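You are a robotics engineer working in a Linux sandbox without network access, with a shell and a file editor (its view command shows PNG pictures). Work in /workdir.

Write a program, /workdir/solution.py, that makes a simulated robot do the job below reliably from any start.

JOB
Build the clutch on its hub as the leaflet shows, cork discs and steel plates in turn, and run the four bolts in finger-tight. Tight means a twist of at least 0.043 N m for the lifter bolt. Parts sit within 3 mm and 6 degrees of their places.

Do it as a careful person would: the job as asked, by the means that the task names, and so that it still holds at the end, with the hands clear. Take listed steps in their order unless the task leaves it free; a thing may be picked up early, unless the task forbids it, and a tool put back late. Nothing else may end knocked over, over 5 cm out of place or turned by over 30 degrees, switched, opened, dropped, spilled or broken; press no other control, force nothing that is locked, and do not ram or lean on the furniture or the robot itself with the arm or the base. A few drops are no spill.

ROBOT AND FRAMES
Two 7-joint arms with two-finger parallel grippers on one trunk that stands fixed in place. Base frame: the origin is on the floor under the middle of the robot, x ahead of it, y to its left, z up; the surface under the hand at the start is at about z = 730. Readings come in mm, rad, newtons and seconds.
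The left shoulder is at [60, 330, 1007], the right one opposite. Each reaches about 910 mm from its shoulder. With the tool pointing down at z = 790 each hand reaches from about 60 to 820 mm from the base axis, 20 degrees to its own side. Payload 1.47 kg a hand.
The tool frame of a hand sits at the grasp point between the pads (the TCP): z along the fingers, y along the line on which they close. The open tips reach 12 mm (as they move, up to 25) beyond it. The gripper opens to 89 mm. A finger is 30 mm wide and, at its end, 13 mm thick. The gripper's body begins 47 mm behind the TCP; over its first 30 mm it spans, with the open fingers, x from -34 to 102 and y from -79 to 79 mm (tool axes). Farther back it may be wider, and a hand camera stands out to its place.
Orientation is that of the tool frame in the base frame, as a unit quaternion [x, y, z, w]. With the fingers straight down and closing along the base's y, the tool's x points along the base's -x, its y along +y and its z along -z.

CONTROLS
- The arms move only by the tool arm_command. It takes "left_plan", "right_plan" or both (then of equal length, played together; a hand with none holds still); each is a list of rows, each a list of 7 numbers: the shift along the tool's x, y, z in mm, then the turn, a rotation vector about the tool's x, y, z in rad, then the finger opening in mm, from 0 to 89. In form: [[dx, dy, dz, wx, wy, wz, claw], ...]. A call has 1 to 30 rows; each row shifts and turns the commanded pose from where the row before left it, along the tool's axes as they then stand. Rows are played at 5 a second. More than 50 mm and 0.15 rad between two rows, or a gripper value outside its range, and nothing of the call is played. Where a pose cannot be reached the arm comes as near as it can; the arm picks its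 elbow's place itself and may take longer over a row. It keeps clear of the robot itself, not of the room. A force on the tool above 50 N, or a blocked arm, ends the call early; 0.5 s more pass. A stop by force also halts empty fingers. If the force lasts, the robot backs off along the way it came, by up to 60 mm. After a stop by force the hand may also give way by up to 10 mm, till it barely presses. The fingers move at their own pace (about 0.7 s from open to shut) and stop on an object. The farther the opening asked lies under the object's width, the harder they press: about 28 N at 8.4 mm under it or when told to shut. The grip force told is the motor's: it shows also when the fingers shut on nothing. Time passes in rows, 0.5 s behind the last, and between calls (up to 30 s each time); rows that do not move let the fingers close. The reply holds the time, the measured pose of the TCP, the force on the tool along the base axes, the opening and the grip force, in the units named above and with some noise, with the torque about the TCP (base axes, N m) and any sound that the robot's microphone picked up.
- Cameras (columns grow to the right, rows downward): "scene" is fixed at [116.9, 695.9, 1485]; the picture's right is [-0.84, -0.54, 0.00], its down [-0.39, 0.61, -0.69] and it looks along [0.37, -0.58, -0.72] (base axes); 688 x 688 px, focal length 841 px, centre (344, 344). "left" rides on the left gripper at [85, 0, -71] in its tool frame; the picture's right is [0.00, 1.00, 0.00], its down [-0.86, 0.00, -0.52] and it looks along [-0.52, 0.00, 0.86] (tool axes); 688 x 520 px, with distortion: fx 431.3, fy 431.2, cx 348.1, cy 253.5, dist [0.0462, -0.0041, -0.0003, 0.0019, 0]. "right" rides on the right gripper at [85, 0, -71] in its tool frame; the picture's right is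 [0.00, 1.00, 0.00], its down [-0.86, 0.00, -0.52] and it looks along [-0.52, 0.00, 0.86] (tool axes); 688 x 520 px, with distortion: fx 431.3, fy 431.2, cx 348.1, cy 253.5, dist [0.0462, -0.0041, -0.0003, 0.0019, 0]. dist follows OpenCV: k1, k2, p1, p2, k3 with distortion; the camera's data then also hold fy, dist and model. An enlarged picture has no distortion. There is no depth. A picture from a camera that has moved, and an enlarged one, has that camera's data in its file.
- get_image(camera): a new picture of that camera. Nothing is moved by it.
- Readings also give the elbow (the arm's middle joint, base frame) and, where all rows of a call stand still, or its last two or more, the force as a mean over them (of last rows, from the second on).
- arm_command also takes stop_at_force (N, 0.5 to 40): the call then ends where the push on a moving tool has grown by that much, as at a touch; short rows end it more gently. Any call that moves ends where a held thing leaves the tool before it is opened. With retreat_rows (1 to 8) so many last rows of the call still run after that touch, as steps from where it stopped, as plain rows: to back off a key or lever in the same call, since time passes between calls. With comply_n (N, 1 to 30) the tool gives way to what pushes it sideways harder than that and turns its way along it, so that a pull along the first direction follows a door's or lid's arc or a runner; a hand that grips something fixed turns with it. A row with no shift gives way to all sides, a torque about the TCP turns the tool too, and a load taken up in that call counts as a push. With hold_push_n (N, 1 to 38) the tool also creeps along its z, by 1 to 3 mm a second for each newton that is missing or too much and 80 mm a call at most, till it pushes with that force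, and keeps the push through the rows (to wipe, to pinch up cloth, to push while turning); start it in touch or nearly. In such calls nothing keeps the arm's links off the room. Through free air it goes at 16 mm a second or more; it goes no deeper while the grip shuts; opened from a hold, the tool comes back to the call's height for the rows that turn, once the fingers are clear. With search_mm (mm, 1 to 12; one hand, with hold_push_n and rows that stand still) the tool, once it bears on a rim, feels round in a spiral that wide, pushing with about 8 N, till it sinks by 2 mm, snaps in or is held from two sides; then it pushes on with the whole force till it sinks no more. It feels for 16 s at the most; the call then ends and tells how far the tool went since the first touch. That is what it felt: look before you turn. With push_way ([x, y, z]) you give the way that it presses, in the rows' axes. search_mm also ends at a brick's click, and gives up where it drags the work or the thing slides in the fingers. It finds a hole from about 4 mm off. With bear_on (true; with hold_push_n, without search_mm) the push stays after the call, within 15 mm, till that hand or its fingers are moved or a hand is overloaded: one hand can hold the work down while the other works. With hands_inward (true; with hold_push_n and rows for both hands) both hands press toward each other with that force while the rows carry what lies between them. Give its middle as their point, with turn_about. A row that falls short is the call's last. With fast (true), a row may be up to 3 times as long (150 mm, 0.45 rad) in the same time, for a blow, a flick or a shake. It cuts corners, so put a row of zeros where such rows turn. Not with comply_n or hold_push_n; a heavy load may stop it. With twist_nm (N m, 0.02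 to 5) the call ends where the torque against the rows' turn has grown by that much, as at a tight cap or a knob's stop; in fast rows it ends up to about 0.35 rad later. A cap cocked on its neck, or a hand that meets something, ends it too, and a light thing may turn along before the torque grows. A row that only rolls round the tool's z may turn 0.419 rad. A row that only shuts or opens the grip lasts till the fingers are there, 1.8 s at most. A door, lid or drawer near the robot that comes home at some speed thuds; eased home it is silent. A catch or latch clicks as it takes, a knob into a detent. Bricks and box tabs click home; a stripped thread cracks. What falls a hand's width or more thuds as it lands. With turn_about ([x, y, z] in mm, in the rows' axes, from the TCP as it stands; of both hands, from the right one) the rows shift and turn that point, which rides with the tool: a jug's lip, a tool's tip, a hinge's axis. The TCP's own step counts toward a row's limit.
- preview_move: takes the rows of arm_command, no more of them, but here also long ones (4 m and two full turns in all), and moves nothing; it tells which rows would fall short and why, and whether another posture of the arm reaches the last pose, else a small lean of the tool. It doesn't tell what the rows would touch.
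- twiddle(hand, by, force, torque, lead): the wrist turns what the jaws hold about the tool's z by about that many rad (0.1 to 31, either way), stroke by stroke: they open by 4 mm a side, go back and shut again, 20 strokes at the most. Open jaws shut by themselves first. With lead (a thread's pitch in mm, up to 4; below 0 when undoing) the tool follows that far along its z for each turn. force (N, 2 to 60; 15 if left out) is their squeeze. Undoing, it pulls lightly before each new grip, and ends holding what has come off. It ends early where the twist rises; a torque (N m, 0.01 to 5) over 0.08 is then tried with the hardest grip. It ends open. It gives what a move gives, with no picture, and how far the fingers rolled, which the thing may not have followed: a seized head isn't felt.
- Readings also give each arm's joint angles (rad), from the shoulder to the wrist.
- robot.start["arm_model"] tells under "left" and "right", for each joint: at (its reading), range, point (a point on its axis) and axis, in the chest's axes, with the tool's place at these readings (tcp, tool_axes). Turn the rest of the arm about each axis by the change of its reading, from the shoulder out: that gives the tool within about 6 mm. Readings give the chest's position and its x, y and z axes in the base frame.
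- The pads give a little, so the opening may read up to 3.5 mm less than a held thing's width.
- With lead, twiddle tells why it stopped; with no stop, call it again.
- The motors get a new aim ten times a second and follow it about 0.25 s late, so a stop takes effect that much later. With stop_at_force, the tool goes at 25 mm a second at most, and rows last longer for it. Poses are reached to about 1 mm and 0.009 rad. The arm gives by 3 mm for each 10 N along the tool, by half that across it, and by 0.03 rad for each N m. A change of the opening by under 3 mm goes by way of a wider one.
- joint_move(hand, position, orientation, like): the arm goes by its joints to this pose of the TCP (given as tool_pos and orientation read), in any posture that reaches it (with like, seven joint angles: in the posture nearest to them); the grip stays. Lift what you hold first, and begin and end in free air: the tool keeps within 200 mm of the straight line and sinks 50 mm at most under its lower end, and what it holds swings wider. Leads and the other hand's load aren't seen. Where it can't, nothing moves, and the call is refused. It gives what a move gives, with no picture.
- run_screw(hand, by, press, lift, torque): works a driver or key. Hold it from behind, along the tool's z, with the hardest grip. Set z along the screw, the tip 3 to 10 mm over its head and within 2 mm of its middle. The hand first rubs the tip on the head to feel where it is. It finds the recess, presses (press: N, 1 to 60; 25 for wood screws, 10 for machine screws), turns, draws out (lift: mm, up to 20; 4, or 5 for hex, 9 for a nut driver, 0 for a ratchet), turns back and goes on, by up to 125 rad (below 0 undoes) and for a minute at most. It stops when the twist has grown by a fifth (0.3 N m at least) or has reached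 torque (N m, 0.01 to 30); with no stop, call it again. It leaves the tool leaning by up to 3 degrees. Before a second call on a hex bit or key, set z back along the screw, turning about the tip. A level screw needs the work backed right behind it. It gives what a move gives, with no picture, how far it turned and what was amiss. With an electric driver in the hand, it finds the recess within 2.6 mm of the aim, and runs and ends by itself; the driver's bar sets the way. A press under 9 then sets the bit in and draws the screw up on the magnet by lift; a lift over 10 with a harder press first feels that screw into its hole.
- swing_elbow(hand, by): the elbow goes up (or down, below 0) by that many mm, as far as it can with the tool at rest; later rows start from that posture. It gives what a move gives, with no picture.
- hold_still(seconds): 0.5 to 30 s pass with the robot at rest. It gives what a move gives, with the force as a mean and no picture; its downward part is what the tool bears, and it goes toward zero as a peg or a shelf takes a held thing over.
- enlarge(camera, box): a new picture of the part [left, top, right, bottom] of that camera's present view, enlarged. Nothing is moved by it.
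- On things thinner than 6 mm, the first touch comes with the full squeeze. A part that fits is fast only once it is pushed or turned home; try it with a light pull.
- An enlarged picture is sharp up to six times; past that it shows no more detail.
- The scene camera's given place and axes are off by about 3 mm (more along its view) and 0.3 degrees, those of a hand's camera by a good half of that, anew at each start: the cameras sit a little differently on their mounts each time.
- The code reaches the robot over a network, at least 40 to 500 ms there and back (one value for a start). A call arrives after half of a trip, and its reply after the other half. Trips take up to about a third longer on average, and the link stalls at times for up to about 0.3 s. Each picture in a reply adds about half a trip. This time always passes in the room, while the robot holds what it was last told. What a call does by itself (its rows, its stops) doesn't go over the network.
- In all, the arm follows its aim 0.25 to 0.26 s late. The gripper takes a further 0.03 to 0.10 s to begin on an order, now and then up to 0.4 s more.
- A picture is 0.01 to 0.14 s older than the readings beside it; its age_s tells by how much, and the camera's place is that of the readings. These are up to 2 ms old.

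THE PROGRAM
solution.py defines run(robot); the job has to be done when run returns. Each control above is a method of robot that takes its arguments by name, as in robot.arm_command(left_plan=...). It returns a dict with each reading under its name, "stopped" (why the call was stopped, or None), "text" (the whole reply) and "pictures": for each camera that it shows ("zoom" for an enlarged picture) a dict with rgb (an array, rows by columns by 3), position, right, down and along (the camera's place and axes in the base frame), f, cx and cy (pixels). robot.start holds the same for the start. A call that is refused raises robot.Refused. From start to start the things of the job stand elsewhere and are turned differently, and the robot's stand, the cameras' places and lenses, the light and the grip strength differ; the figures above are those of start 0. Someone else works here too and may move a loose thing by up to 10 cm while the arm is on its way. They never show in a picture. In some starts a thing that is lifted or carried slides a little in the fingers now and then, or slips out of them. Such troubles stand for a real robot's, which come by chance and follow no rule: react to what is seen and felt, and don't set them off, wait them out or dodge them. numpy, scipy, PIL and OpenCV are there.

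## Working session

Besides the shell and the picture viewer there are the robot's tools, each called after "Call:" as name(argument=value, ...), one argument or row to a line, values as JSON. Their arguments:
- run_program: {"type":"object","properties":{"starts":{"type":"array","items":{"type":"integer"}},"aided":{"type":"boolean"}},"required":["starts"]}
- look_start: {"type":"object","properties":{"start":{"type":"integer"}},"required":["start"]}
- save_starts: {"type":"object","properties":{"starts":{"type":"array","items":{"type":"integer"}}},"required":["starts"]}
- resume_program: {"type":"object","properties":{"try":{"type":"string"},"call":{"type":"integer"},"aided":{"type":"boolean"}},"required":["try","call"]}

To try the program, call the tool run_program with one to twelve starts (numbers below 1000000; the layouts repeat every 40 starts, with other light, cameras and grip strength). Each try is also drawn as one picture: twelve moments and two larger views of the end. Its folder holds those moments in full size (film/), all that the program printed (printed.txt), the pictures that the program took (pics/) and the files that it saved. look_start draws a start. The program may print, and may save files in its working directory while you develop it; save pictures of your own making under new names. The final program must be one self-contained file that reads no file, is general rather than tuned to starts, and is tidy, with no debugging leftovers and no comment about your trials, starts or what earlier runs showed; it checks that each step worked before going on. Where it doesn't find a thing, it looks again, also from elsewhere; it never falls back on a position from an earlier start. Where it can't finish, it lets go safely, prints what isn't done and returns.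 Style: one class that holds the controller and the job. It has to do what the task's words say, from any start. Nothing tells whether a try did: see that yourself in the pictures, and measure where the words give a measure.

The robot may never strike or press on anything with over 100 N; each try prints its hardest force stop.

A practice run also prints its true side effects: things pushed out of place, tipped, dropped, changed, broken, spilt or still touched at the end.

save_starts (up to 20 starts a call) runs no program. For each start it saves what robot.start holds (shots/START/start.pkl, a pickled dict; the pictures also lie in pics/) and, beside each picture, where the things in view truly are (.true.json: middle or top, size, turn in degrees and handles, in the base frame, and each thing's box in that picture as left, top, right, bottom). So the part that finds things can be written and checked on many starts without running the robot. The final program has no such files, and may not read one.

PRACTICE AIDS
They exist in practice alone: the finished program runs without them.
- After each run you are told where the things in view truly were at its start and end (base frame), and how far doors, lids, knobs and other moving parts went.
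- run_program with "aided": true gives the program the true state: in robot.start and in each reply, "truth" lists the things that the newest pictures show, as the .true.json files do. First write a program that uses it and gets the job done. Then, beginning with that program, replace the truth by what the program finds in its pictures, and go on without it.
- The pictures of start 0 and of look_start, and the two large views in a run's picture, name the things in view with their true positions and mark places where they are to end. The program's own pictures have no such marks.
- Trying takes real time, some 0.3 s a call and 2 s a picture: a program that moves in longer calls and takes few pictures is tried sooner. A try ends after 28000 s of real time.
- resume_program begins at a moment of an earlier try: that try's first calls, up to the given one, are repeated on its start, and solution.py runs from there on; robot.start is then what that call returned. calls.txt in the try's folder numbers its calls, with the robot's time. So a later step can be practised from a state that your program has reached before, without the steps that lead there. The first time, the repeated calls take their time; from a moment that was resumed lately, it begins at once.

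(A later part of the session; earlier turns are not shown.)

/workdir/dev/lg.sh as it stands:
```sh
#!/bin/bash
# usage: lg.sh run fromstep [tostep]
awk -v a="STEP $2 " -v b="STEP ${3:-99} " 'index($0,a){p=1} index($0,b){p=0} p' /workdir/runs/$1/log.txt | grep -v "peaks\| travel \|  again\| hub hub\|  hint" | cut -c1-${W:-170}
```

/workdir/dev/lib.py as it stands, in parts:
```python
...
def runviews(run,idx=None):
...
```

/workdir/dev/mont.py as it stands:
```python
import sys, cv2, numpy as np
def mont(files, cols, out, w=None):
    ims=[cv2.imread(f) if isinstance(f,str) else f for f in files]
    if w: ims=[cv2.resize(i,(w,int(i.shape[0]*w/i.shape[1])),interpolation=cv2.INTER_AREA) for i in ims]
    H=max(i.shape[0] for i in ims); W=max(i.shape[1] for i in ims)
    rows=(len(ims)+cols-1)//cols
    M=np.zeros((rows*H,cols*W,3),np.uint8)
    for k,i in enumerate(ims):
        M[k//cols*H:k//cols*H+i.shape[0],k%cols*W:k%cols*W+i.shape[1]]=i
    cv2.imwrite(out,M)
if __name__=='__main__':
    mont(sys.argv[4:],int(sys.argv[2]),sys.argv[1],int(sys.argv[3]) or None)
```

```bash
cd /workdir; dev/lg.sh 060_start42 11 | head -12;  dev/lg.sh 060_start48 8 | grep -v inspect | head -30; dev/lg.sh 060_start49 10 | grep -v "inspect\|load sc\|miss\|turns\|carry" | head -50; cd dev; python3 - <<'EOF'
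from lib import *
ims=[]
for run,p in (('060_start41',182),('060_start41',212),('060_start41',226),('060_start42',196),('060_start48',168),('060_start49',309)):
    ims.append(runviews(run,[p])[p].rgb[...,::-1].copy())
mont(ims,3,'/workdir/view/a.png',560)
EOF
```

```text
[394/195] STEP 11 spring 711.0 cpu 144 wall 1015 {'joint_move': 106.0, 'arm_command': 207.1, 'enlarge': 283.9}
[395/195] inspect right [609.37 -33.29 735.66] 250.0 (90, 75, 62)
[399/199] NO SHOVE spring [598.11 -33.37 735.77] tilt 89.8 yaw -90.6 sc 0.82
[400/199] inspect right [609.11 -33.5  735.81] 250.0 (90, 75, 62)
[404/203] NO SHOVE spring [598.34 -33.17 736.07] tilt 89.7 yaw -90.6 sc 0.82
[405/203] inspect right [609.34 -33.33 736.13] 250.0 (90, 75, 62)
[409/207] NO SHOVE spring [598.21 -32.92 736.  ] tilt 89.7 yaw -90.5 sc 0.82
[410/207] inspect right [609.21 -33.03 736.05] 250.0 (90, 75, 62)
[414/211] NO SHOVE spring [598.31 -32.95 736.25] tilt 89.7 yaw -90.6 sc 0.82
[415/211] inspect right [609.31 -33.1  736.31] 250.0 (90, 75, 62)
[419/215] NO SHOVE spring [598.77 -32.9  736.08] tilt 89.7 yaw -90.7 sc 0.82
[420/215] inspect right [609.77 -33.06 736.13] 250.0 (90, 75, 62)
[305/167] STEP 8 spring 511.4 cpu 132 wall 864 {'joint_move': 80.5, 'arm_command': 127.8, 'enlarge': 253.4}
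[312/173] SHOVE right spring [ 449.9  -129.73  736.7 ] tilt 89.7 yaw -89.3 sc 0.70 rel [80.32 -5.07 -1.24] way [-0. -1.  0.] 21.0 z [-0.5   0.   -0.87] cost 1.8
[319/175]   shoved [ -0. -21.   0.]
[338/189] SHOVE right spring [ 449.5  -145.42  735.01] tilt 89.6 yaw -90.1 sc 0.70 rel [ 79.92 -20.93  -2.91] way [-0.17 -0.98  0.  ] 21.0 z [-0.49  0.09 -0.87] cost 1.6
[344/191]   shoved [ -3.65 -20.68   0.  ]
[351/194] GONE spring [ 446.72 -161.18  735.01] tilt 89.6 yaw -90.1 sc 0.70
[355/198] NEW spring [ 470.41 -166.43  737.47] tilt 90.1 yaw 80.7 sc 0.79
[362/204] grip right spring cost 5.4 room 2.9 at [ 463.33 -164.88  736.74] below 5.0 width 16.0 clash -2.3 z [-0.46  0.07 -0.88]
[368/206]   close in [-0.12 -0.25 -0.09] depth 5.1 of 5.0 aside 0.3 push 0.1
[369/206]   shut 16.2 27.6 [-0.5, 0.0, 0.1]
[371/207]   load sc 0.90 slid [-0.13  0.39 -0.19  0.11  0.03  0.12] opening 16.2 27.8
[371/207] turns []
[372/207] arm_command STOP stopped in row 14 (right hand): touch
[372/207] PARKED spring [ 449.9  -162.05  737.41] tilt 89.7 yaw -100.4 sc 0.00
[382/212] grip right spring cost 13.1 room 2.2 at [ 463.07 -165.83  736.31] below 5.0 width 16.0 clash -1.8 z [-0.46  0.07 -0.88]
[388/214]   close in [-0.51 -0.71 -0.59] depth 5.6 of 5.0 aside 0.8 push 0.6
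[389/214]   shut 15.9 28.0 [0.4, 0.7, 0.3]
[391/215]   load sc 0.90 slid [ 0.09  0.8  -0.02  0.37  0.17  0.52] opening 15.9 27.8
[391/215] turns []
[392/215] arm_command STOP stopped in row 14 (right hand): touch
[392/215] PARKED spring [ 449.59 -164.17  738.49] tilt 89.6 yaw -101.0 sc 0.00
[402/220] grip right spring cost 19.0 room 3.1 at [ 464.28 -163.97  736.84] below 5.0 width 16.0 clash -2.4 z [-0.46  0.08 -0.88]
[408/222]   close in [-0.18 -0.54 -0.16] depth 5.2 of 5.0 aside 0.6 push 0.6
[409/222]   shut 16.1 28.0 [-0.7, 0.6, 0.5]
[411/223]   load sc 0.90 slid [-0.15  0.78 -0.38 -0.11  0.04 -0.3 ] opening 16.1 28.1
[411/223] turns []
[412/223] arm_command STOP stopped in row 14 (right hand): touch
[412/223] PARKED spring [ 449.39 -162.57  737.74] tilt 89.6 yaw -101.3 sc 0.00
[422/228] grip right spring cost 25.8 room 3.4 at [ 464.06 -164.66  737.24] below 5.0 width 16.0 clash -2.8 z [-0.46  0.08 -0.88]
[428/230]   close in [-0.21  0.16 -0.24] depth 5.2 of 5.0 aside 0.1 push 0.5
[420/208] STEP 10 spring 599.7 cpu 170 wall 1082 {'joint_move': 103.1, 'arm_command': 216.3, 'enlarge': 280.2}
[426/213] grip left spring cost 7.8 room 0.8 at [442.15  43.08 753.15] below 4.5 width 16.0 clash -18.7 z [-0. -0. -1.]
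[437/219] grip left spring cost 12.0 room 6.0 at [441.52  42.52 753.75] below 4.5 width 16.0 clash -19.3 z [-0. -0. -1.]
[437/219] SHOVE right spring [441.64  42.37 737.75] tilt 1.0 yaw -59.9 sc 0.64 rel [10.96 67.57 10.75] way [ 0.98 -0.17  0.  ] 21.0 z [-0.12 -0.7  -0.71] cost 1.3
[444/221]   shoved [20.68 -3.65  0.  ]
[459/231] grip left spring cost 4.0 room 5.9 at [456.31  41.14 753.86] below 4.5 width 16.0 clash -19.4 z [-0. -0. -1.]
[471/237] grip left spring cost 8.0 room 5.7 at [455.99  41.1  753.71] below 4.5 width 16.0 clash -19.3 z [-0. -0. -1.]
[482/243] grip left spring cost 12.0 room 6.5 at [456.76  40.76 754.54] below 4.5 width 16.0 clash -20.1 z [-0. -0. -1.]
[493/249] grip left spring cost 12.0 room 5.0 at [456.3   40.97 754.52] below 4.5 width 16.0 clash -15.9 z [-0.   -0.17 -0.98]
[493/249] SHOVE right spring [456.44  40.87 738.52] tilt 0.9 yaw -59.9 sc 0.64 rel [25.74 66.01 11.52] way [0.87 0.5  0.  ] 29.0 z [ 0.35 -0.61 -0.71] cost 3.2
[500/251]   shoved [25.11 14.5  -0.  ]
[508/255] GONE spring [477.23  52.87 738.52] tilt 0.9 yaw -59.9 sc 0.64
[509/256] NEW spring [476.25  53.94 737.74] tilt 90.9 yaw -178.8 sc 0.65
[513/259] GONE bolt [503.1   63.47 728.92] tilt 0.1 yaw 3.7 sc 0.57
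[515/261] NEW bolt [503.05  63.51 730.2 ] tilt 0.3 yaw -2.7 sc 0.58
[515/261] SHOVE right spring [476.27  54.03 737.17] tilt 90.6 yaw -178.3 sc 0.65 rel [45.35 90.07 -0.94] way [0.94 0.34 0.  ] 53.0 z [ 0.27 -0.74 -0.62] cost 2.9
[522/263]   shoved [49.8  18.13  0.  ]
[529/266] GONE spring [521.37  70.45 737.17] tilt 90.6 yaw -178.3 sc 0.65
[530/267] GONE bolt [503.05  63.51 730.2 ] tilt 0.3 yaw -2.7 sc 0.58
[531/268] NEW spring [506.64  59.39 736.68] tilt 89.7 yaw 133.2 sc 0.74
[532/269] NEW bolt [513.69  52.44 741.1 ] tilt 99.3 yaw 146.7 sc 0.49
[537/272] SHOVE left spring [450.81   6.58 740.51] tilt 1.1 yaw -105.2 sc 0.66 rel [20.24 31.42 13.5 ] way [ 0.87 -0.5   0.  ] 65.0 z [-0.45 -0.77 -0.45] cost 6.3
[545/274]   shoved [ 56.29 -32.5    0.  ]
[553/277] GONE spring [502.77 -23.42 740.51] tilt 1.1 yaw -105.2 sc 0.66
[556/280] NEW spring [503.22 -16.01 737.38] tilt 89.8 yaw 88.4 sc 0.75
[562/285] grip right spring cost 4.0 room 8.8 at [517.87 -15.97 736.09] below 5.0 width 16.0 clash -1.6 z [-0.47  0.01 -0.88]
[568/287]   close in [ 0.02 -0.22  0.81] depth 4.2 of 5.0 aside 0.2 push 1.3
[569/287]   shut 15.7 22.0 [-0.2, 0.2, 0.6]
[575/289] arm_command STOP stopped in row 8 (right hand): touch
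[575/289]   sank 8.2 of 9.5 [0.0, 0.9, -1.0]
[581/290] RESULT spring [415.47 -10.78 794.6 ] tilt 3.7 yaw 104.9 sc 0.68 [-14.67  14.71  55.17] for [-14.85  14.85  46.  ] hub 0.66
[581/290] MISFIT [0.23 9.17 3.78 0.  ]
[595/302] grip right spring cost 2.0 room 2.8 at [415.36  -9.64 808.19] below 7.0 width 16.0 clash -71.7 z [ 0.35 -0.35 -0.87]
[600/304]   close in [ 0.13 -0.1  -0.52] depth 7.5 of 7.0 aside 0.0 push -0.1
[601/304]   shut 15.7 22.2 [0.3, -0.4, 1.3]
[609/307]   sank 13.2 of 13.5 [-0.6, -0.4, -0.1]
[614/308] RESULT spring [414.67 -10.61 787.36] tilt 4.1 yaw -149.9 sc 0.57 [-14.81  14.44  47.76] for [-14.85  14.85  46.  ] hub 0.64
[614/308] STEP 11 spring 926.0 cpu 313 wall 1695 {'joint_move': 188.8, 'arm_command': 306.2, 'enlarge': 414.7}
[620/312] NO SHOVE bolt [513.71  49.89 740.65] tilt 100.0 yaw 148.1 sc 0.49
[625/316] NO SHOVE bolt [513.53  50.25 740.61] tilt 100.2 yaw 147.9 sc 0.49
[630/320] NO SHOVE bolt [513.43  50.36 740.48] tilt 100.2 yaw 147.6 sc 0.49
[635/324] NO SHOVE bolt [513.4   50.46 740.57] tilt 100.1 yaw 147.3 sc 0.49
[640/328] NO SHOVE bolt [513.38  50.49 740.45] tilt 100.1 yaw 147.2 sc 0.49
[645/332] NO SHOVE bolt [513.38  50.5  740.46] tilt 100.1 yaw 147.1 sc 0.49
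[650/336] NO SHOVE bolt [513.37  50.52 740.47] tilt 100.1 yaw 147.1 sc 0.49
[655/340] NO SHOVE bolt [513.37  50.52 740.38] tilt 100.2 yaw 147.2 sc 0.49
[660/344] NO SHOVE bolt [513.37  50.53 740.35] tilt 100.2 yaw 147.1 sc 0.49
[665/348] NO SHOVE bolt [513.38  50.52 740.27] tilt 100.2 yaw 147.3 sc 0.49
[670/352] NO SHOVE bolt [513.38  50.53 740.33] tilt 100.2 yaw 147.2 sc 0.49
[675/356] NO SHOVE bolt [513.39  50.51 740.32] tilt 100.3 yaw 147.4 sc 0.49
```

View /workdir/view/a.png

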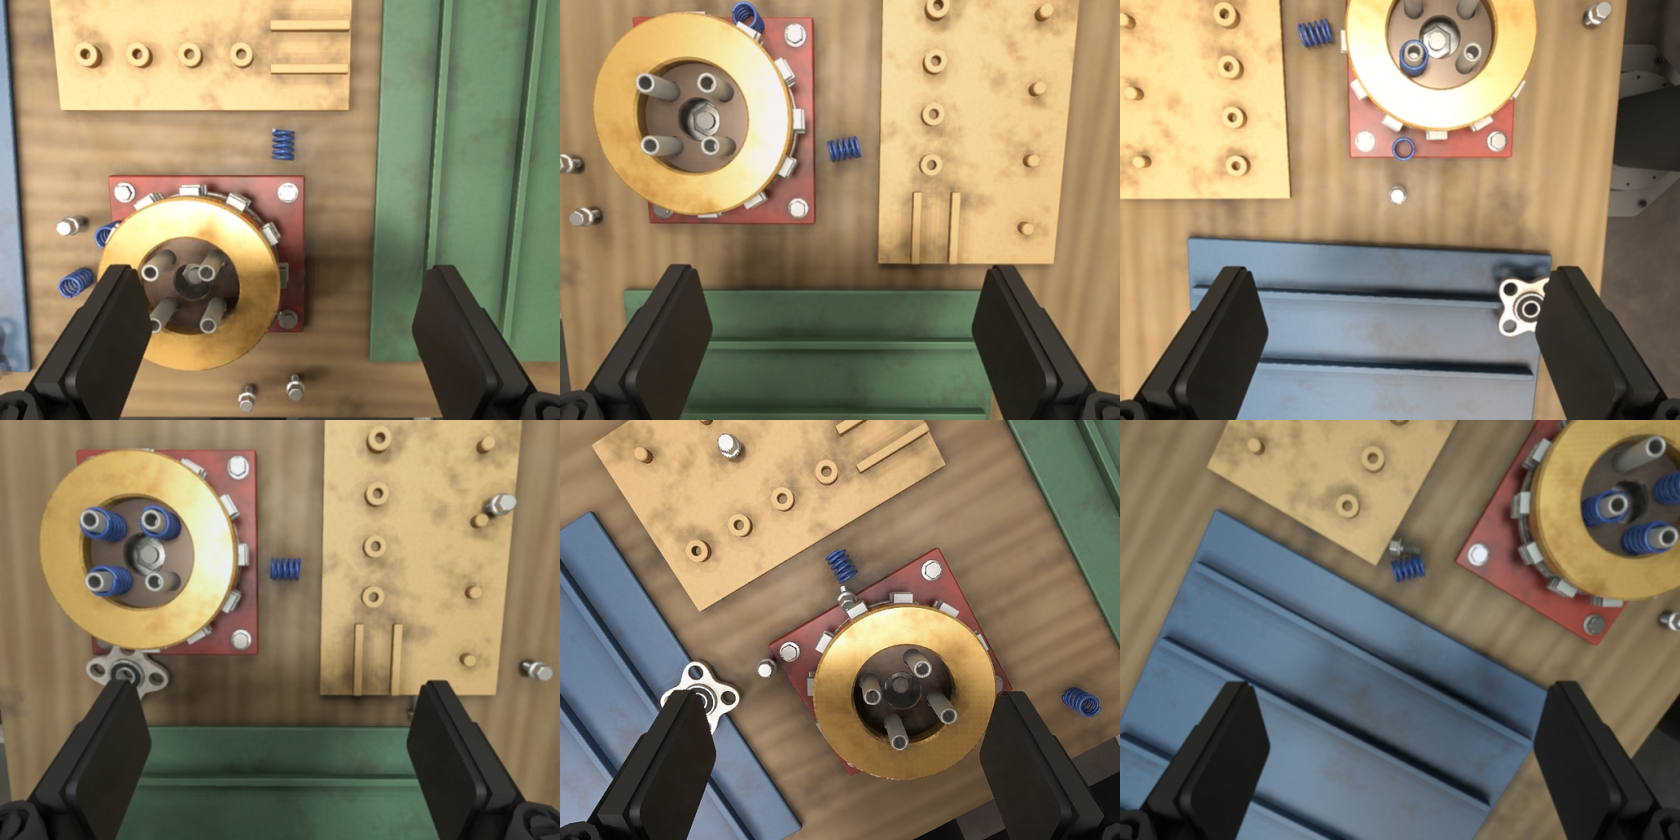

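```bash
cd /workdir; for s in 55 63; do echo == $s; grep LOOSE runs/060_start$s/log.txt | grep "bolt"| cut -c1-120; dev/lg.sh 060_start$s 13 | grep -v "inspect\|turns\|carry" | head -42; done
```

```text
== 55
[110/90] LOOSE [649.21   6.62 744.22] bolt [649.21   6.73 734.02] tilt 0.6 yaw -26.9 sc 0.68
[110/90] LOOSE [631.28 -31.57 744.07] bolt [631.28 -31.56 733.87] tilt 0.1 yaw -21.0 sc 0.66
[110/90] LOOSE [318.04 175.15 739.57] bolt [317.98 175.14 729.37] tilt 0.3 yaw 9.6 sc 0.53
[110/90] LOOSE [463.91 -13.02 753.15] bolt [463.87 -12.99 763.35] tilt 179.7 yaw -169.8 sc 0.55
[505/248] STEP 13 bolt 746.2 cpu 177 wall 1231 {'joint_move': 125.2, 'arm_command': 242.2, 'enlarge': 357.1}
[508/250] NO SHOVE bolt [463.87 -12.99 763.35] tilt 179.7 yaw -169.8 sc 0.55
[511/252] NO SHOVE bolt [463.87 -12.99 763.35] tilt 179.7 yaw -169.8 sc 0.55
[514/254] NO SHOVE bolt [463.87 -12.99 763.35] tilt 179.7 yaw -169.8 sc 0.55
[517/256] NO SHOVE bolt [463.87 -12.99 763.35] tilt 179.7 yaw -169.8 sc 0.55
[520/258] NO SHOVE bolt [463.87 -12.99 763.35] tilt 179.7 yaw -169.8 sc 0.55
[523/260] NO SHOVE bolt [463.87 -12.99 763.35] tilt 179.7 yaw -169.8 sc 0.55
[526/262] NO SHOVE bolt [463.87 -12.99 763.35] tilt 179.7 yaw -169.8 sc 0.55
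[529/264] NO SHOVE bolt [463.87 -12.99 763.35] tilt 179.7 yaw -169.8 sc 0.55
[532/266] NO SHOVE bolt [463.87 -12.99 763.35] tilt 179.7 yaw -169.8 sc 0.55
[535/268] NO SHOVE bolt [463.87 -12.99 763.35] tilt 179.7 yaw -169.8 sc 0.55
[538/270] NO SHOVE bolt [463.87 -12.99 763.35] tilt 179.7 yaw -169.8 sc 0.55
[541/272] NO SHOVE bolt [463.87 -12.99 763.35] tilt 179.7 yaw -169.8 sc 0.55
[544/274] NO SHOVE bolt [463.87 -12.99 763.35] tilt 179.7 yaw -169.8 sc 0.55
[547/276] NO SHOVE bolt [463.87 -12.99 763.35] tilt 179.7 yaw -169.8 sc 0.55
== 63
[108/87] LOOSE [338.76   8.19 740.98] bolt [338.76   8.15 751.18] tilt 179.8 yaw 175.5 sc 0.68
[108/87] LOOSE [532.34 -37.   737.93] bolt [541.94 -38.44 741.06] tilt 107.9 yaw -6.5 sc 0.66
[108/87] LOOSE [318.77 139.36 739.57] bolt [318.72 139.33 729.37] tilt 0.3 yaw 21.3 sc 0.61
[108/87] LOOSE [395.26 -86.23 749.82] bolt [395.32 -86.22 739.62] tilt 0.4 yaw -12.2 sc 0.78
[432/207] STEP 13 bolt 733.0 cpu 124 wall 1035 {'joint_move': 108.6, 'arm_command': 232.0, 'enlarge': 318.2}
[438/212] grip right bolt cost 4.0 room 5.6 at [394.59 -85.44 757.02] below 3.5 width 10.5 clash -23.3 z [ 0. -0. -1.]
[448/217] SHOVE left bolt [339.51   7.11 748.69] tilt 179.8 yaw 175.2 sc 0.68 rel [-90.17  31.46   0.49] way [1. 0. 0.] 21.0 z [ 0. -0. -1.] cost 0.7
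[453/218]   shoved [21. -0.  0.]
[467/227] SHOVE right bolt [351.39   7.27 747.01] tilt 179.9 yaw 175.2 sc 0.68 rel [-78.29  31.66  -1.19] way [ 0.5  -0.87  0.  ] 21.0 z [-0. -0. -1.] cost 0.7
[473/228]   shoved [ 10.5  -18.19   0.  ]
[486/236] SHOVE left bolt [356.46  -2.95 746.01] tilt 179.8 yaw 175.2 sc 0.68 rel [-73.23  21.47  -2.19] way [ 0.17 -0.98  0.  ] 21.0 z [ 0.7   0.12 -0.71] cost 1.3
[493/238]   shoved [  3.65 -20.68  -0.  ]
[507/246] SHOVE right bolt [357.82 -13.35 745.59] tilt 179.8 yaw 175.2 sc 0.68 rel [-71.87  11.05  -2.61] way [0.17 0.98 0.  ] 21.0 z [ 0.78 -0.14 -0.62] cost 1.6
[514/248]   shoved [ 3.65 20.68 -0.  ]
[532/258] SHOVE left bolt [360.07  -1.54 745.96] tilt 179.8 yaw 175.2 sc 0.68 rel [-69.63  22.84  -2.24] way [0. 1. 0.] 21.0 z [ 0.79  0.   -0.62] cost 1.6
[535/258] JOINTS DIFFER [ 50.  -1.  18. 142. -78.  48.  38.] asked [ 68.  -1.  -0. 142. -78.  48.  39.] [350.7, -27.8, 895.5] [77.7, 289.9, 1302.5]
[540/260]   shoved [-0. 21. -0.]
[555/270] SHOVE left bolt [361.03   8.59 745.96] tilt 179.9 yaw 175.2 sc 0.68 rel [-68.64  32.98  -2.24] way [-0.17  0.98  0.  ] 21.0 z [ 0.78  0.14 -0.62] cost 2.2
[562/272]   shoved [-3.65 20.68 -0.  ]
[577/282] SHOVE right bolt [358.97  19.53 746.1 ] tilt 179.7 yaw 175.2 sc 0.68 rel [-70.72  43.95  -2.1 ] way [-0. -1.  0.] 21.0 z [ 0.5  -0.   -0.87] cost 1.0
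[584/284]   shoved [  0. -21.   0.]
[598/293] SHOVE right bolt [358.53  10.47 746.25] tilt 179.7 yaw 175.2 sc 0.68 rel [-71.14  34.89  -1.95] way [0.17 0.98 0.  ] 49.0 z [ 0.49 -0.09 -0.87] cost 2.2
[605/295]   shoved [ 8.51 48.26  0.  ]
[617/302] SHOVE left bolt [363.8   50.25 746.13] tilt 179.9 yaw 175.2 sc 0.68 rel [-65.88  74.62  -2.07] way [0.87 0.5  0.  ] 21.0 z [-0.  0. -1.] cost 0.7
[622/303]   shoved [18.19 10.5   0.  ]
[635/311] SHOVE left bolt [374.56  55.78 746.19] tilt 179.9 yaw 175.2 sc 0.68 rel [-55.11  80.15  -2.01] way [1. 0. 0.] 21.0 z [ 0.  0. -1.] cost 0.7
[640/312]   shoved [21.  0.  0.]
[653/320] SHOVE right bolt [386.18  55.44 745.95] tilt 179.7 yaw 175.2 sc 0.68 rel [-43.53  79.82  -2.25] way [1. 0. 0.] 21.0 z [ 0.   -0.5  -0.87] cost 1.0
[659/321]   shoved [21.  0.  0.]
[670/327] SHOVE right bolt [396.99  55.69 745.97] tilt 179.8 yaw 175.2 sc 0.68 rel [-32.7   80.06  -2.23] way [0.94 0.34 0.  ] 21.0 z [ 0.17 -0.47 -0.87] cost 1.0
[677/329]   shoved [19.73  7.18 -0.  ]
[688/335] SHOVE right bolt [407.9  60.1 745.8] tilt 180.0 yaw 175.2 sc 0.68 rel [-21.77  84.47  -2.4 ] way [1. 0. 0.] 21.0 z [ 0.   -0.5  -0.87] cost 1.0
[695/337]   shoved [21. -0. -0.]
[701/339] GONE bolt [423.9  60.1 745.8] tilt 180.0 yaw 175.2 sc 0.68
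```

```bash
cd /workdir; dev/lg.sh 060_start63 13 | tail -6;  for s in 43 ; do echo == $s; grep LOOSE runs/060_start$s/log.txt | grep "bolt"| cut -c1-120; W=150 dev/lg.sh 060_start$s 12 | grep -v "inspect\|turns\|carry\|  bolt bolt\|HEIGHT\|load sc" | head -72; done
```

```text
[685/332] inspect left [407.88  59.23 735.72] 250.0 (90, 75, 62)
[688/335] SHOVE right bolt [407.9  60.1 745.8] tilt 180.0 yaw 175.2 sc 0.68 rel [-21.77  84.47  -2.4 ] way [1. 0. 0.] 21.0 z [ 0.   -0.5  -0.87] cost 1.0
[695/337]   shoved [21. -0. -0.]
[699/337] inspect left [423.89  60.09 735.6 ] 250.0 (90, 75, 62)
[701/339] GONE bolt [423.9  60.1 745.8] tilt 180.0 yaw 175.2 sc 0.68
[703/340] inspect left [423.89  60.09 735.6 ] 390.0 (90, 75, 62)
== 43
[96/75] LOOSE [ 341.77 -176.54  741.92] bolt [ 341.74 -176.51  752.12] tilt 179.8 yaw -159.8 sc 0.79
[96/75] LOOSE [477.52 -48.2  740.3 ] bolt [477.42 -48.24 730.1 ] tilt 0.6 yaw 8.0 sc 0.60
[96/75] LOOSE [632.26 200.48 740.32] bolt [632.27 200.54 730.12] tilt 0.3 yaw -16.4 sc 0.59
[96/75] LOOSE [ 399.1  -113.03  750.87] bolt [ 399.38 -113.18  740.68] tilt 1.8 yaw 12.5 sc 0.78
[384/183] STEP 12 star 501.4 cpu 90 wall 753 {'joint_move': 83.2, 'arm_command': 165.0, 'enlarge': 237.0}
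[390/187] SHOVE right bolt [ 399.38 -113.18  740.68] tilt 1.8 yaw 12.5 sc 0.78 rel [ 19.32 -37.95  12.87] way [0.87 0.5  0.  ] 57.0 z [-0.39  0.68 -0.
[397/189]   shoved [49.36 28.5   0.  ]
[406/194] GONE bolt [444.41 -87.18 740.68] tilt 1.8 yaw 12.5 sc 0.78
[525/283] grip right star cost 6.8 room 35.5 at [ 538.8  -254.64  742.98] below 2.0 width 46.4 clash 2.0 z [ 0.01  0.28 -0.96]
[531/285]   close in [-0.76 -0.66  0.35] depth 1.5 of 2.0 aside 0.7 push -0.7
[532/285]   shut 46.9 27.5 [-0.2, 0.2, -0.3]
[537/287]   miss [ 1.08  0.02 -0.08 -0.06 -0.02 -0.18] hub [-1.19 -0.01  0.37] sc 0.56 F [0.4, 0.0, 0.2]
[539/288]   miss [ 1.32  0.08 -0.01 -0.08  0.01 -0.12] hub [-1.87 -0.03  0.32] sc 0.54 F [-0.5, 0.0, 0.0]
[541/289]   miss [ 0.4  -0.21 -0.43 -0.06  0.02 -0.1 ] hub [-0.32 -0.04 -0.04] sc 0.47 F [-0.5, 0.5, -0.5]
[542/289]   sank 4.6 of 5.0 [0.7, -0.5, -0.7]
[547/290] RESULT star [379.9  -75.38 807.23] tilt 0.2 yaw 89.5 sc 0.81 [ 0.59 -0.29 67.49] for [ 0.   0.  68.2] hub 0.55
[547/290] STEP 13 bolt 720.7 cpu 180 wall 1266 {'joint_move': 150.5, 'arm_command': 219.0, 'enlarge': 392.0}
[551/293] grip right bolt cost 0.0 room 6.7 at [477.27 -48.33 747.34] below 3.5 width 10.5 clash -14.0 z [ 0.23 -0.1  -0.97]
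[556/295]   close in [-0.44  0.48  0.27] depth 3.2 of 3.5 aside 0.3 push -0.2
[557/295]   shut 9.9 28.0 [0.2, -0.1, -0.1]
[562/297]   miss [ 0.53 -0.66 -0.6  -0.28 -0.27 -0.19] hub [-0.29  0.47  0.14] sc 0.78 F [0.9, 0.1, 0.0]
[564/298]   miss [ 0.54 -0.57 -0.54 -0.29 -0.22 -0.13] hub [-0.46  0.51  0.14] sc 0.81 F [0.0, 0.9, 1.1]
[565/298] arm_command STOP stopped in row 8 (right hand): touch
[566/298] arm_command STOP stopped in row 2 (right hand): it sank and bears again, or is held from two sides
[566/298] the right tool went since the first touch: [-0.1, 0.1, -0.3] | stopped in row 2 (right hand): it sank and bears again, or is held from two s
[566/298]   sank 10.7 of 8.5 [-0.9, 0.7, 0.0]
[597/310] arm_command STOP stopped in row 18 (left hand): the torque grew by the amount asked
[601/311] STEP 14 bolt 857.4 cpu 188 wall 1430 {'joint_move': 155.7, 'arm_command': 324.3, 'enlarge': 420.7}
[606/313] SHOVE left bolt [ 341.9  -176.76  748.74] tilt 179.9 yaw -159.4 sc 0.79 rel [ -37.87 -101.66    0.54] way [0.98 0.17 0.  ] 21.0 z [ 0. -0. -
[611/313]   shoved [20.68  3.65  0.  ]
[620/317] SHOVE left bolt [ 352.33 -175.43  747.14] tilt 179.8 yaw -159.4 sc 0.79 rel [ -27.46 -100.39   -1.06] way [0.77 0.64 0.  ] 21.0 z [ 0. -0. -
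[625/317]   shoved [16.09 13.5   0.  ]
[634/321] SHOVE left bolt [ 361.39 -169.45  746.71] tilt 179.6 yaw -159.4 sc 0.79 rel [-18.4  -94.44  -1.49] way [0.98 0.17 0.  ] 21.0 z [ 0. -0. -1.]
[640/322]   shoved [20.68  3.65  0.  ]
[649/326] SHOVE left bolt [ 371.8  -167.81  746.49] tilt 179.5 yaw -159.4 sc 0.79 rel [ -8.02 -92.81  -1.71] way [0.77 0.64 0.  ] 21.0 z [ 0. -0. -1.]
[655/327]   shoved [16.09 13.5   0.  ]
[664/331] SHOVE left bolt [ 379.38 -160.08  746.1 ] tilt 179.5 yaw -159.4 sc 0.79 rel [ -0.43 -85.09  -2.1 ] way [ 0.94 -0.34  0.  ] 21.0 z [ 0.17  0.
[671/333]   shoved [19.73 -7.18  0.  ]
[682/339] SHOVE right bolt [ 390.81 -164.94  745.84] tilt 179.6 yaw -159.4 sc 0.79 rel [ 10.96 -89.9   -2.36] way [0.87 0.5  0.  ] 21.0 z [-0.25  0.43
[689/341]   shoved [18.19 10.5   0.  ]
[695/343] GONE bolt [ 404.66 -156.94  745.84] tilt 179.6 yaw -159.4 sc 0.79
[696/344] NEW bolt [ 394.93 -163.32  751.33] tilt 179.7 yaw -160.0 sc 0.74
[699/346] SHOVE left bolt [ 394.32 -164.4   749.43] tilt 179.5 yaw -160.0 sc 0.74 rel [ 14.57 -89.4    1.23] way [ 0.87 -0.5   0.  ] 21.0 z [ 0.25  0.
[706/348]   shoved [ 18.19 -10.5    0.  ]
[713/351] GONE bolt [ 408.18 -172.4   749.43] tilt 179.5 yaw -160.0 sc 0.74
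[714/352] NEW bolt [ 393.04 -163.25  751.24] tilt 179.7 yaw 152.5 sc 0.73
[718/355] SHOVE right bolt [ 392.92 -162.49  749.39] tilt 179.6 yaw 152.5 sc 0.73 rel [ 13.07 -87.41   1.19] way [1. 0. 0.] 21.0 z [ 0.    0.5  -0.87]
[724/357]   shoved [21.  0.  0.]
[735/363] SHOVE right bolt [ 403.36 -162.65  748.04] tilt 179.8 yaw 152.5 sc 0.73 rel [ 23.54 -87.59  -0.16] way [0.94 0.34 0.  ] 21.0 z [-0.24  0.66 
[741/365]   shoved [19.73  7.18 -0.  ]
[751/371] SHOVE right bolt [ 413.04 -159.92  746.69] tilt 179.7 yaw 152.5 sc 0.73 rel [ 33.25 -84.9   -1.51] way [0.94 0.34 0.  ] 21.0 z [-0.17  0.47 
[757/373]   shoved [19.73  7.18  0.  ]
[768/379] SHOVE right bolt [ 422.5  -156.96  746.45] tilt 179.7 yaw 152.5 sc 0.73 rel [ 42.68 -81.92  -1.75] way [1. 0. 0.] 21.0 z [ 0.    0.5  -0.87]
[774/381]   shoved [21. -0.  0.]
[785/387] SHOVE right bolt [ 432.94 -156.7   746.3 ] tilt 179.7 yaw 152.5 sc 0.73 rel [ 53.12 -81.66  -1.9 ] way [0.87 0.5  0.  ] 21.0 z [ 0. -0. -1.]
[790/388]   shoved [18.19 10.5   0.  ]
[801/394] SHOVE right bolt [ 443.1  -152.41  746.43] tilt 179.6 yaw 152.5 sc 0.73 rel [ 63.29 -77.39  -1.77] way [0.5  0.87 0.  ] 21.0 z [ 0. -0. -1.]
[806/395]   shoved [10.5  18.19  0.  ]
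[817/401] SHOVE left bolt [ 450.   -143.34  746.26] tilt 179.6 yaw 152.5 sc 0.73 rel [ 70.18 -68.32  -1.94] way [0.17 0.98 0.  ] 21.0 z [ 0. -0. -1.] 
[823/402]   shoved [ 3.65 20.68  0.  ]
```

```bash
cd /workdir; for s in 52 ; do echo == $s; grep LOOSE runs/060_start$s/log.txt | grep "bolt"| cut -c1-120; W=140 dev/lg.sh 060_start$s 12 | grep -v "inspect\|turns\|carry\|  bolt bolt\|HEIGHT\|load sc\|shoved\|miss\|shut" | head -90; done
```

```text
== 52
[108/86] LOOSE [435.96 -73.26 740.97] bolt [435.95 -73.25 730.77] tilt 0.1 yaw -0.3 sc 0.60
[108/86] LOOSE [ 573.01 -226.64  741.04] bolt [ 572.97 -226.72  730.84] tilt 0.5 yaw 6.5 sc 0.59
[108/86] LOOSE [ 729.98 -320.5   739.91] bolt [ 729.97 -320.42  729.71] tilt 0.4 yaw -28.7 sc 0.53
[108/86] LOOSE [ 507.39 -134.77  749.14] bolt [ 507.44 -134.89  738.94] tilt 0.7 yaw -10.9 sc 0.72
[446/209] STEP 12 star 772.2 cpu 152 wall 1133 {'joint_move': 107.0, 'arm_command': 246.3, 'enlarge': 319.1}
[453/214] SHOVE right bolt [ 507.56 -135.17  738.38] tilt 0.8 yaw -10.8 sc 0.72 rel [27.64 39.9  10.58] way [ 0.98 -0.17  0.  ] 37.0 z [-0.1
[469/221] GONE bolt [ 539.07 -140.73  738.38] tilt 0.8 yaw -10.8 sc 0.72
[481/231] NEW bolt [ 574.37 -149.9   734.92] tilt 71.8 yaw 142.9 sc 0.50
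[487/235] grip left star cost 0.0 room 43.7 at [505.89  10.24 744.29] below 2.0 width 46.4 clash -0.5 z [-0.  0. -1.]
[493/237]   close in [ 0.19 -0.03  0.2 ] depth 1.8 of 2.0 aside 0.0 push -0.4
[497/238] arm_command STOP stopped in row 10 (left hand): the held thing left the tool
[497/238] LOST star [487.73 -97.31 845.38] rel [  7.85  77.62 107.38]
[507/244] NEW star [493.27 -20.99 736.41] tilt 0.1 yaw -24.1 sc 0.62
[512/248] grip right star cost 1.3 room 35.9 at [494.14 -20.91 736.68] below 2.0 width 46.4 clash 0.1 z [-0.    0.01 -1.  ]
[524/254] grip right star cost 4.6 room 19.4 at [494.46 -20.32 736.06] below 2.5 width 59.6 clash -0.9 z [ 0.13 -0.24 -0.96]
[530/256]   close in [0.42 0.9  0.17] depth 2.3 of 2.5 aside 0.7 push -0.5
[534/257] arm_command STOP stopped in row 10 (right hand): the held thing left the tool
[534/257] SOUND thud
[534/257] LOST star [ 486.75 -118.64  847.  ] rel [  6.87  56.29 109.  ]
[543/262] NEW star [487.   -31.12 737.31] tilt 9.0 yaw -11.5 sc 0.64
[549/267] grip right star cost 0.3 room 27.0 at [486.65 -32.15 736.29] below 2.0 width 46.4 clash -0.2 z [-0.    0.2  -0.98]
[555/269]   close in [-0.99 -0.21  0.53] depth 1.4 of 2.0 aside 0.9 push -1.2
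[566/273]   sank 4.7 of 5.0 [-0.1, -0.5, -0.2]
[571/274] RESULT star [ 480.55 -175.72  804.95] tilt 0.8 yaw -0.4 sc 0.51 [ 0.02  0.14 65.92] for [ 0.   0.  68.2] hub 0.75
[571/274] MISFIT [ 0.14 -2.28  0.78 -0.41]
[584/285] grip right star cost 3.8 room 1.7 at [ 480.12 -176.33  805.06] below 2.0 width 59.6 clash -74.4 z [ 0.   -0.01 -1.  ]
[589/287]   close in [ 0.05 -0.3  -0.14] depth 2.1 of 2.0 aside 0.3 push 0.7
[598/290] arm_command STOP stopped in row 5 (right hand): touch
[599/290] arm_command STOP stopped in row 2 (right hand): it sank and bears again, or is held from two sides
[599/290] the right tool went since the first touch: [0.3, 0.2, -2.9] | stopped in row 2 (right hand): it sank and bears again, or is held f
[599/290]   sank 5.4 of 5.0 [-0.3, 0.0, -0.3]
[604/291] RESULT star [ 479.77 -174.73  804.75] tilt 3.7 yaw -90.2 sc 0.51 [-0.21 -0.03 65.09] for [ 0.   0.  68.2] hub 0.69
[604/291] MISFIT [ 0.22 -3.11  3.47 -0.3 ]
[618/303] grip right star cost 4.4 room 0.3 at [ 480.4  -173.92  803.11] below 2.0 width 46.4 clash -71.0 z [-0.02 -0.03 -1.  ]
[623/305]   close in [ 0.41 -0.27 -0.4 ] depth 2.4 of 2.0 aside 0.4 push 0.0
[636/312] grip right star cost 7.3 room 0.4 at [ 478.35 -177.23  807.9 ] below 3.5 width 46.4 clash -74.7 z [ 0.22 -0.05 -0.97]
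[648/319] grip right star cost 5.3 room 2.9 at [ 478.05 -176.05  809.27] below 3.5 width 46.4 clash -76.1 z [-0.28 -0.01 -0.96]
[660/326] grip right star cost 6.6 room 2.7 at [ 478.46 -176.49  809.45] below 2.0 width 59.6 clash -78.8 z [-0.02 -0.01 -1.  ]
[660/326] NO SHOVE star [ 478.41 -176.52  806.95] tilt 1.3 yaw -93.6 sc 0.51
[672/333] grip left star cost 8.9 room 2.7 at [ 478.48 -176.58  809.37] below 2.5 width 59.6 clash -78.7 z [-0.39 -0.34 -0.86]
[672/333] NO SHOVE star [ 478.44 -176.61  806.87] tilt 1.1 yaw -93.6 sc 0.51
[678/335]   close in [-0.74 -0.45 -0.65] depth 3.2 of 2.5 aside 0.2 push -0.1
[685/337]   sank 4.1 of 5.0 [0.1, 0.1, -0.9]
[690/338] RESULT star [ 479.73 -174.95  808.86] tilt 3.3 yaw -88.5 sc 0.59 [ 0.01 -0.28 69.23] for [ 0.   0.  68.2] hub 0.68
[690/338] STEP 13 bolt 1192.5 cpu 338 wall 1971 {'joint_move': 180.9, 'arm_command': 404.0, 'enlarge': 510.7}
[696/342] SHOVE right bolt [ 575.71 -149.87  730.25] tilt 69.6 yaw 145.5 sc 0.50 rel [86.27 24.79 -4.2 ] way [0. 1. 0.] 21.0 z [-0.5   0.   
[713/349] GONE bolt [ 575.71 -133.87  730.25] tilt 69.6 yaw 145.5 sc 0.50
[723/357] grip right bolt cost 0.4 room 11.3 at [ 572.58 -226.88  747.12] below 3.5 width 10.5 clash -13.7 z [ 0.24 -0.1  -0.97]
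[729/359]   close in [-0.43  0.04  0.22] depth 3.3 of 3.5 aside 0.1 push 2.0
[736/361]   sank 7.9 of 8.5 [0.9, 1.3, -0.5]
[778/380] arm_command STOP stopped in row 20 (right hand): the torque grew by the amount asked
[782/381] STEP 14 bolt 1444.7 cpu 366 wall 2231 {'joint_move': 195.2, 'arm_command': 539.2, 'enlarge': 568.2}
[787/384] grip right bolt cost 0.0 room 8.7 at [435.45 -73.27 746.99] below 3.5 width 10.5 clash -13.5 z [-0.    0.26 -0.97]
[793/386]   close in [-0.28 -0.07  0.61] depth 2.9 of 3.5 aside 0.3 push 0.3
[800/388] arm_command STOP stopped in row 8 (right hand): touch
[800/388]   sank 9.5 of 8.5 [0.7, -1.2, -2.2]
[820/396] arm_command STOP stopped in row 21 (right hand): the torque grew by the amount asked
[824/397] arm_command STOP stopped in row 6 (right hand): the torque grew by the amount asked
[828/398] arm_command STOP stopped in row 6 (right hand): the torque grew by the amount asked
[832/399] arm_command STOP stopped in row 4 (right hand): the torque grew by the amount asked
[838/401] arm_command STOP stopped in row 4 (right hand): the torque grew by the amount asked
[844/403] arm_command STOP stopped in row 5 (right hand): the torque grew by the amount asked
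[850/405] arm_command STOP stopped in row 4 (right hand): the torque grew by the amount asked
[854/406] arm_command STOP stopped in row 4 (right hand): the torque grew by the amount asked
[858/407] arm_command STOP stopped in row 4 (right hand): the torque grew by the amount asked
[862/408] arm_command STOP stopped in row 5 (right hand): the torque grew by the amount asked
[866/409] arm_command STOP stopped in row 5 (right hand): the torque grew by the amount asked
[874/412] arm_command STOP stopped in row 4 (right hand): the torque grew by the amount asked
[878/413] arm_command STOP stopped in row 5 (right hand): the torque grew by the amount asked
[882/414] arm_command STOP stopped in row 5 (right hand): the torque grew by the amount asked
[886/415] arm_command STOP stopped in row 6 (right hand): the torque grew by the amount asked
[890/416] arm_command STOP stopped in row 5 (right hand): the torque grew by the amount asked
[894/417] arm_command STOP stopped in row 5 (right hand): the torque grew by the amount asked
[898/418] arm_command STOP stopped in row 5 (right hand): the torque grew by the amount asked
[902/419] arm_command STOP stopped in row 6 (right hand): the torque grew by the amount asked
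[906/420] arm_command STOP stopped in row 4 (right hand): the torque grew by the amount asked
[914/423] arm_command STOP stopped in row 21 (right hand): the torque grew by the amount asked
[918/424] arm_command STOP stopped in row 3 (right hand): the torque grew by the amount asked
[938/430] arm_command STOP stopped in row 5 (left hand): the torque grew by the amount asked
[942/431] STEP 15 bolt 1763.8 cpu 384 wall 2571 {'joint_move': 204.3, 'arm_command': 780.5, 'enlarge': 633.8}
[947/433] grip right bolt cost 0.0 room 6.5 at [ 729.64 -320.81  748.25] below 3.5 width 10.5 clash -14.8 z [ 0.26  0.01 -0.97]
[952/435]   close in [-0.35 -0.38 -0.14] depth 3.6 of 3.5 aside 0.4 push -0.7
[965/440]   sank 7.7 of 8.5 [1.6, 0.5, 0.2]
[994/450] STEP 16 bolt 1868.2 cpu 391 wall 2660 {'joint_move': 213.5, 'arm_command': 828.3, 'enlarge': 658.1}
[1004/456] NEW bolt [ 576.64 -140.38  731.98] tilt 70.3 yaw 128.8 sc 0.74
[1008/459] SHOVE right bolt [ 576.26 -139.99  731.85] tilt 70.5 yaw 127.4 sc 0.74 rel [87.31 38.11 -2.74] way [ 0.5  -0.87  0.  ] 21.0 z [-0
[1023/464] GONE bolt [ 584.26 -153.84  731.85] tilt 70.5 yaw 127.4 sc 0.74
[1034/472] NEW bolt [ 584.11 -147.92  732.36] tilt 70.4 yaw 144.5 sc 0.69
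[1038/475] SHOVE right bolt [ 583.81 -147.87  732.37] tilt 70.6 yaw 142.4 sc 0.69 rel [94.32 27.23 -2.24] way [ 0.34 -0.94  0.  ] 21.0 z [ 0
[1043/476] arm_command STOP stopped in row 15 (right hand): touch
[1056/482] GONE bolt [ 583.68 -159.51  731.93] tilt 70.5 yaw 142.6 sc 0.69
[1064/488] NEW bolt [ 582.84 -160.8   735.18] tilt 75.9 yaw -131.2 sc 0.49
[1068/491] GONE bolt [ 582.84 -160.8   735.18] tilt 75.9 yaw -131.2 sc 0.49
[1080/500] NEW bolt [ 582.61 -159.72  732.44] tilt 70.3 yaw -153.8 sc 0.69
```

```bash
cd /workdir; W=140 dev/lg.sh 060_start52 14 15 | grep "HEIGHT" | awk '{printf "%s %s %s | ",$1,$3,$5}'; echo; for s in 60 ; do echo == $s; grep LOOSE runs/060_start$s/log.txt | grep "bolt"| cut -c1-120; W=150 dev/lg.sh 060_start$s 8 | grep -v "inspect\|turns\|carry\|  bolt bolt\|HEIGHT\|load sc\|shoved\|miss\|shut\|torque grew\|close in\|sank" | head -80; done
```

```text
[805/389] 68.3 -15.4 | [807/390] 68.7 -14.5 | [809/391] 69.0 -11.8 | [811/392] 68.4 8.7 | [813/393] 66.4 -29.8 | [815/394] 67.2 -28.2 | [817/395] 64.9 -29.1 | [819/396] 66.3 -27.9 | [823/397] 65.8 0.9 | [827/398] 66.2 -15.3 | [831/399] 65.8 -20.8 | [835/400] 65.5 -21.5 | [837/401] 64.2 -20.0 | [841/402] 64.0 -20.7 | [843/403] 63.9 -21.3 | [847/404] 65.8 -27.3 | [849/405] 64.1 -27.8 | [853/406] 64.0 -27.1 | [857/407] 63.9 16.6 | [861/408] 64.1 11.5 | [865/409] 64.1 9.7 | [869/410] 65.4 -0.4 | [871/411] 63.9 1.6 | [873/412] 64.5 -26.8 | [877/413] 65.0 8.8 | [881/414] 64.7 -4.4 | [885/415] 64.3 -10.8 | [889/416] 64.8 -13.3 | [893/417] 64.7 -14.1 | [897/418] 64.4 -15.0 | [901/419] 64.8 -18.0 | [905/420] 64.6 -22.2 | [909/421] 64.4 -22.1 | [911/422] 65.2 -24.1 | [913/423] 64.6 -29.4 | [917/424] 64.3 21.2 | [924/425] 64.3 -26.5 | [926/426] 64.2 23.4 | [933/428] 64.1 29.5 | [935/429] 63.5 20.0 | [937/430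] 62.4 27.6 | [941/431] 62.1 27.5 | 
== 60
[98/76] LOOSE [ 366.51 -176.71  748.35] bolt [ 366.37 -176.7   738.15] tilt 0.8 yaw -29.2 sc 0.70
[98/76] LOOSE [ 407.84 -197.06  735.65] bolt [ 417.27 -199.04  732.31] tilt 70.9 yaw -153.4 sc 0.57
[98/76] LOOSE [ 629.83 -364.88  739.8 ] bolt [ 629.86 -364.85  729.6 ] tilt 0.2 yaw 11.5 sc 0.60
[98/76] LOOSE [ 574.71 -158.55  741.71] bolt [ 574.67 -158.58  731.51] tilt 0.3 yaw -0.4 sc 0.63
[370/177] STEP 8 spring 563.4 cpu 92 wall 790 {'joint_move': 89.6, 'arm_command': 157.0, 'enlarge': 253.5}
[377/183] grip right spring cost 4.0 room 5.7 at [411.45 -96.79 737.33] below 5.0 width 16.0 clash -2.1 z [-0.47  0.01 -0.88]
[387/186] arm_command STOP stopped in row 14 (right hand): touch
[387/186] PARKED spring [396.11 -96.56 737.33] tilt 90.1 yaw 89.7 sc 0.00
[397/191] grip left spring cost 9.7 room 9.8 at [411.03 -98.25 735.61] below 5.0 width 16.0 clash -1.4 z [-0.71  0.01 -0.71]
[418/198] arm_command STOP stopped in row 4 (left hand): touch
[424/199] RESULT spring [ 344.54 -109.78  785.12] tilt 0.1 yaw -59.9 sc 0.85 [14.56 14.77 45.79] for [14.85 14.85 46.  ] hub 0.74
[424/199] STEP 9 spring 648.0 cpu 103 wall 927 {'joint_move': 111.9, 'arm_command': 208.5, 'enlarge': 289.9}
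[430/203] grip left spring cost 2.6 room 17.4 at [237.13 -89.56 744.65] below 7.0 width 16.0 clash -8.2 z [ 0.5  -0.   -0.87]
[450/209] REFUSED it found no way there; nothing moved
[451/209] REFUSED it found no way there; nothing moved
[452/209] REFUSED it found no way there; nothing moved
[452/209] REFUSED it found no way there; nothing moved
[452/209] RISE left [ 77.  13.   0. 122. -49.  49.  83.]
[453/209] REFUSED it found no way there; nothing moved
[453/209] REFUSED it found no way there; nothing moved
[454/209] REFUSED it found no way there; nothing moved
[455/209] REFUSED it found no way there; nothing moved
[455/209] NO TRAVEL left [ 245.93 -136.91  891.05] [ 0.63  0.11 -0.77] [ 0.66 -0.61  0.45]
[458/210] RESULT spring [ 315.28 -140.68  787.67] tilt 3.9 yaw 60.0 sc 0.74 [-14.9  -16.09  48.52] for [-14.85 -14.85  46.  ] hub 0.71
[458/210] MISFIT [1.24 2.52 3.97 0.  ]
[473/222] grip left spring cost 5.2 room 1.6 at [ 314.69 -140.99  800.27] below 7.0 width 16.0 clash -63.8 z [-0.35 -0.35 -0.87]
[501/232] RESULT spring [ 315.58 -139.55  783.66] tilt 1.7 yaw 75.2 sc 0.77 [-14.53 -15.    45.  ] for [-14.85 -14.85  46.  ] hub 0.76
[501/232] STEP 10 spring 761.0 cpu 120 wall 1099 {'joint_move': 134.9, 'arm_command': 251.5, 'enlarge': 344.1}
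[506/235] grip left spring cost 2.2 room 5.6 at [ 244.24 -227.93  744.84] below 7.0 width 16.0 clash -8.4 z [-0.25 -0.43 -0.87]
[517/239] grip left spring cost 2.1 room 32.8 at [527.78 -62.5  751.05] below 7.0 width 16.0 clash -14.6 z [ 0.5  -0.   -0.87]
[535/244] REFUSED it found no way there; nothing moved
[536/244] REFUSED it found no way there; nothing moved
[537/244] REFUSED it found no way there; nothing moved
[538/244] REFUSED it found no way there; nothing moved
[538/244] RISE left [ 71.  13.   9. 121. -50.  54.  81.]
[539/244] REFUSED it found no way there; nothing moved
[539/244] REFUSED it found no way there; nothing moved
[539/244] REFUSED it found no way there; nothing moved
[539/244] REFUSED it found no way there; nothing moved
[539/244] NO TRAVEL left [ 245.93 -136.91  891.05] [ 0.63  0.11 -0.77] [ 0.66 -0.61  0.45]
[542/245] RESULT spring [ 314.39 -110.67  796.54] tilt 8.5 yaw -105.3 sc 0.73 [-15.09  14.16  57.52] for [-14.85  14.85  46.  ] hub 0.69
[542/245] MISFIT [ 0.73 11.52  8.59  0.  ]
[547/248] GONE spring [ 244.2  -227.96  728.84] tilt 0.3 yaw -30.2 sc 0.63
[550/251] NEW spring [ 222.84 -167.18  731.54] tilt 0.9 yaw -105.0 sc 0.75
[556/256] grip left spring cost 3.9 room 2.8 at [ 314.69 -110.08  810.64] below 7.0 width 16.0 clash -74.2 z [-0.35 -0.35 -0.87]
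[577/264] arm_command STOP stopped in row 12 (left hand): touch
[582/265] RESULT spring [ 315.72 -108.69  787.53] tilt 1.5 yaw -60.0 sc 0.76 [-14.26  15.36  47.85] for [-14.85  14.85  46.  ] hub 0.72
[582/265] STEP 11 spring 890.4 cpu 138 wall 1276 {'joint_move': 163.9, 'arm_command': 292.0, 'enlarge': 394.4}
[587/268] grip left spring cost 2.5 room 26.4 at [ 222.87 -166.52  745.43] below 7.0 width 16.0 clash -9.0 z [ 0.48 -0.13 -0.87]
[589/268] REFUSED it found no way there; nothing moved
[590/268] REFUSED it found no way there; nothing moved
[591/268] REFUSED it found no way there; nothing moved
[592/268] REFUSED it found no way there; nothing moved
[592/268] RISE left [ 37.   4.  21. 122. -32.  42.  72.]
[593/268] REFUSED it found no way there; nothing moved
[594/268] REFUSED it found no way there; nothing moved
[595/268] REFUSED it found no way there; nothing moved
[596/268] REFUSED it found no way there; nothing moved
[596/268] NO TRAVEL left [ 220.1  -165.78  783.41] [ 0.48 -0.13 -0.87] [ 0.84 -0.22  0.5 ]
[601/271] grip left spring cost 2.6 room 24.2 at [ 224.53 -166.59  744.91] below 7.0 width 16.0 clash -8.5 z [ 0.48  0.13 -0.87]
[603/271] REFUSED it found no way there; nothing moved
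[604/271] REFUSED it found no way there; nothing moved
[605/271] REFUSED it found no way there; nothing moved
[606/271] REFUSED it found no way there; nothing moved
[606/271] RISE left [ 57.  11.   4. 111. -23.  58.  87.]
[607/271] REFUSED it found no way there; nothing moved
[608/271] REFUSED it found no way there; nothing moved
[609/271] REFUSED it found no way there; nothing moved
[610/271] REFUSED it found no way there; nothing moved
[610/271] NO TRAVEL left [ 221.75 -167.34  782.89] [ 0.48  0.13 -0.87] [0.84 0.22 0.5 ]
[615/274] grip left spring cost 2.9 room 22.0 at [ 223.19 -166.98  743.45] below 7.0 width 16.0 clash -7.0 z [ 0.35  0.35 -0.87]
[617/274] REFUSED it found no way there; nothing moved
[618/274] REFUSED it found no way there; nothing moved
[619/274] REFUSED it found no way there; nothing moved
[620/274] REFUSED it found no way there; nothing moved
[620/274] RISE left [ 50.  19.  10.  97. -16.  72. 102.]
[621/274] REFUSED it found no way there; nothing moved
[622/274] REFUSED it found no way there; nothing moved
[623/274] REFUSED it found no way there; nothing moved
[624/274] REFUSED it found no way there; nothing moved
[624/274] NO TRAVEL left [ 221.16 -169.01  781.43] [ 0.35  0.35 -0.87] [0.61 0.61 0.5 ]
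[629/277] grip left spring cost 3.2 room 5.6 at [ 223.22 -166.33  742.58] below 7.0 width 16.0 clash -5.9 z [-0.22 -0.13 -0.97]
[629/277] SHOVE left spring [ 223.47 -166.23  726.58] tilt 1.4 yaw -104.9 sc 0.75 rel [-106.91  -41.48   -0.42] way [1. 0. 0.] 21.0 z [ 0. -0. -1.] co
[633/277] arm_command STOP stopped in row 15 (left hand): touch
```

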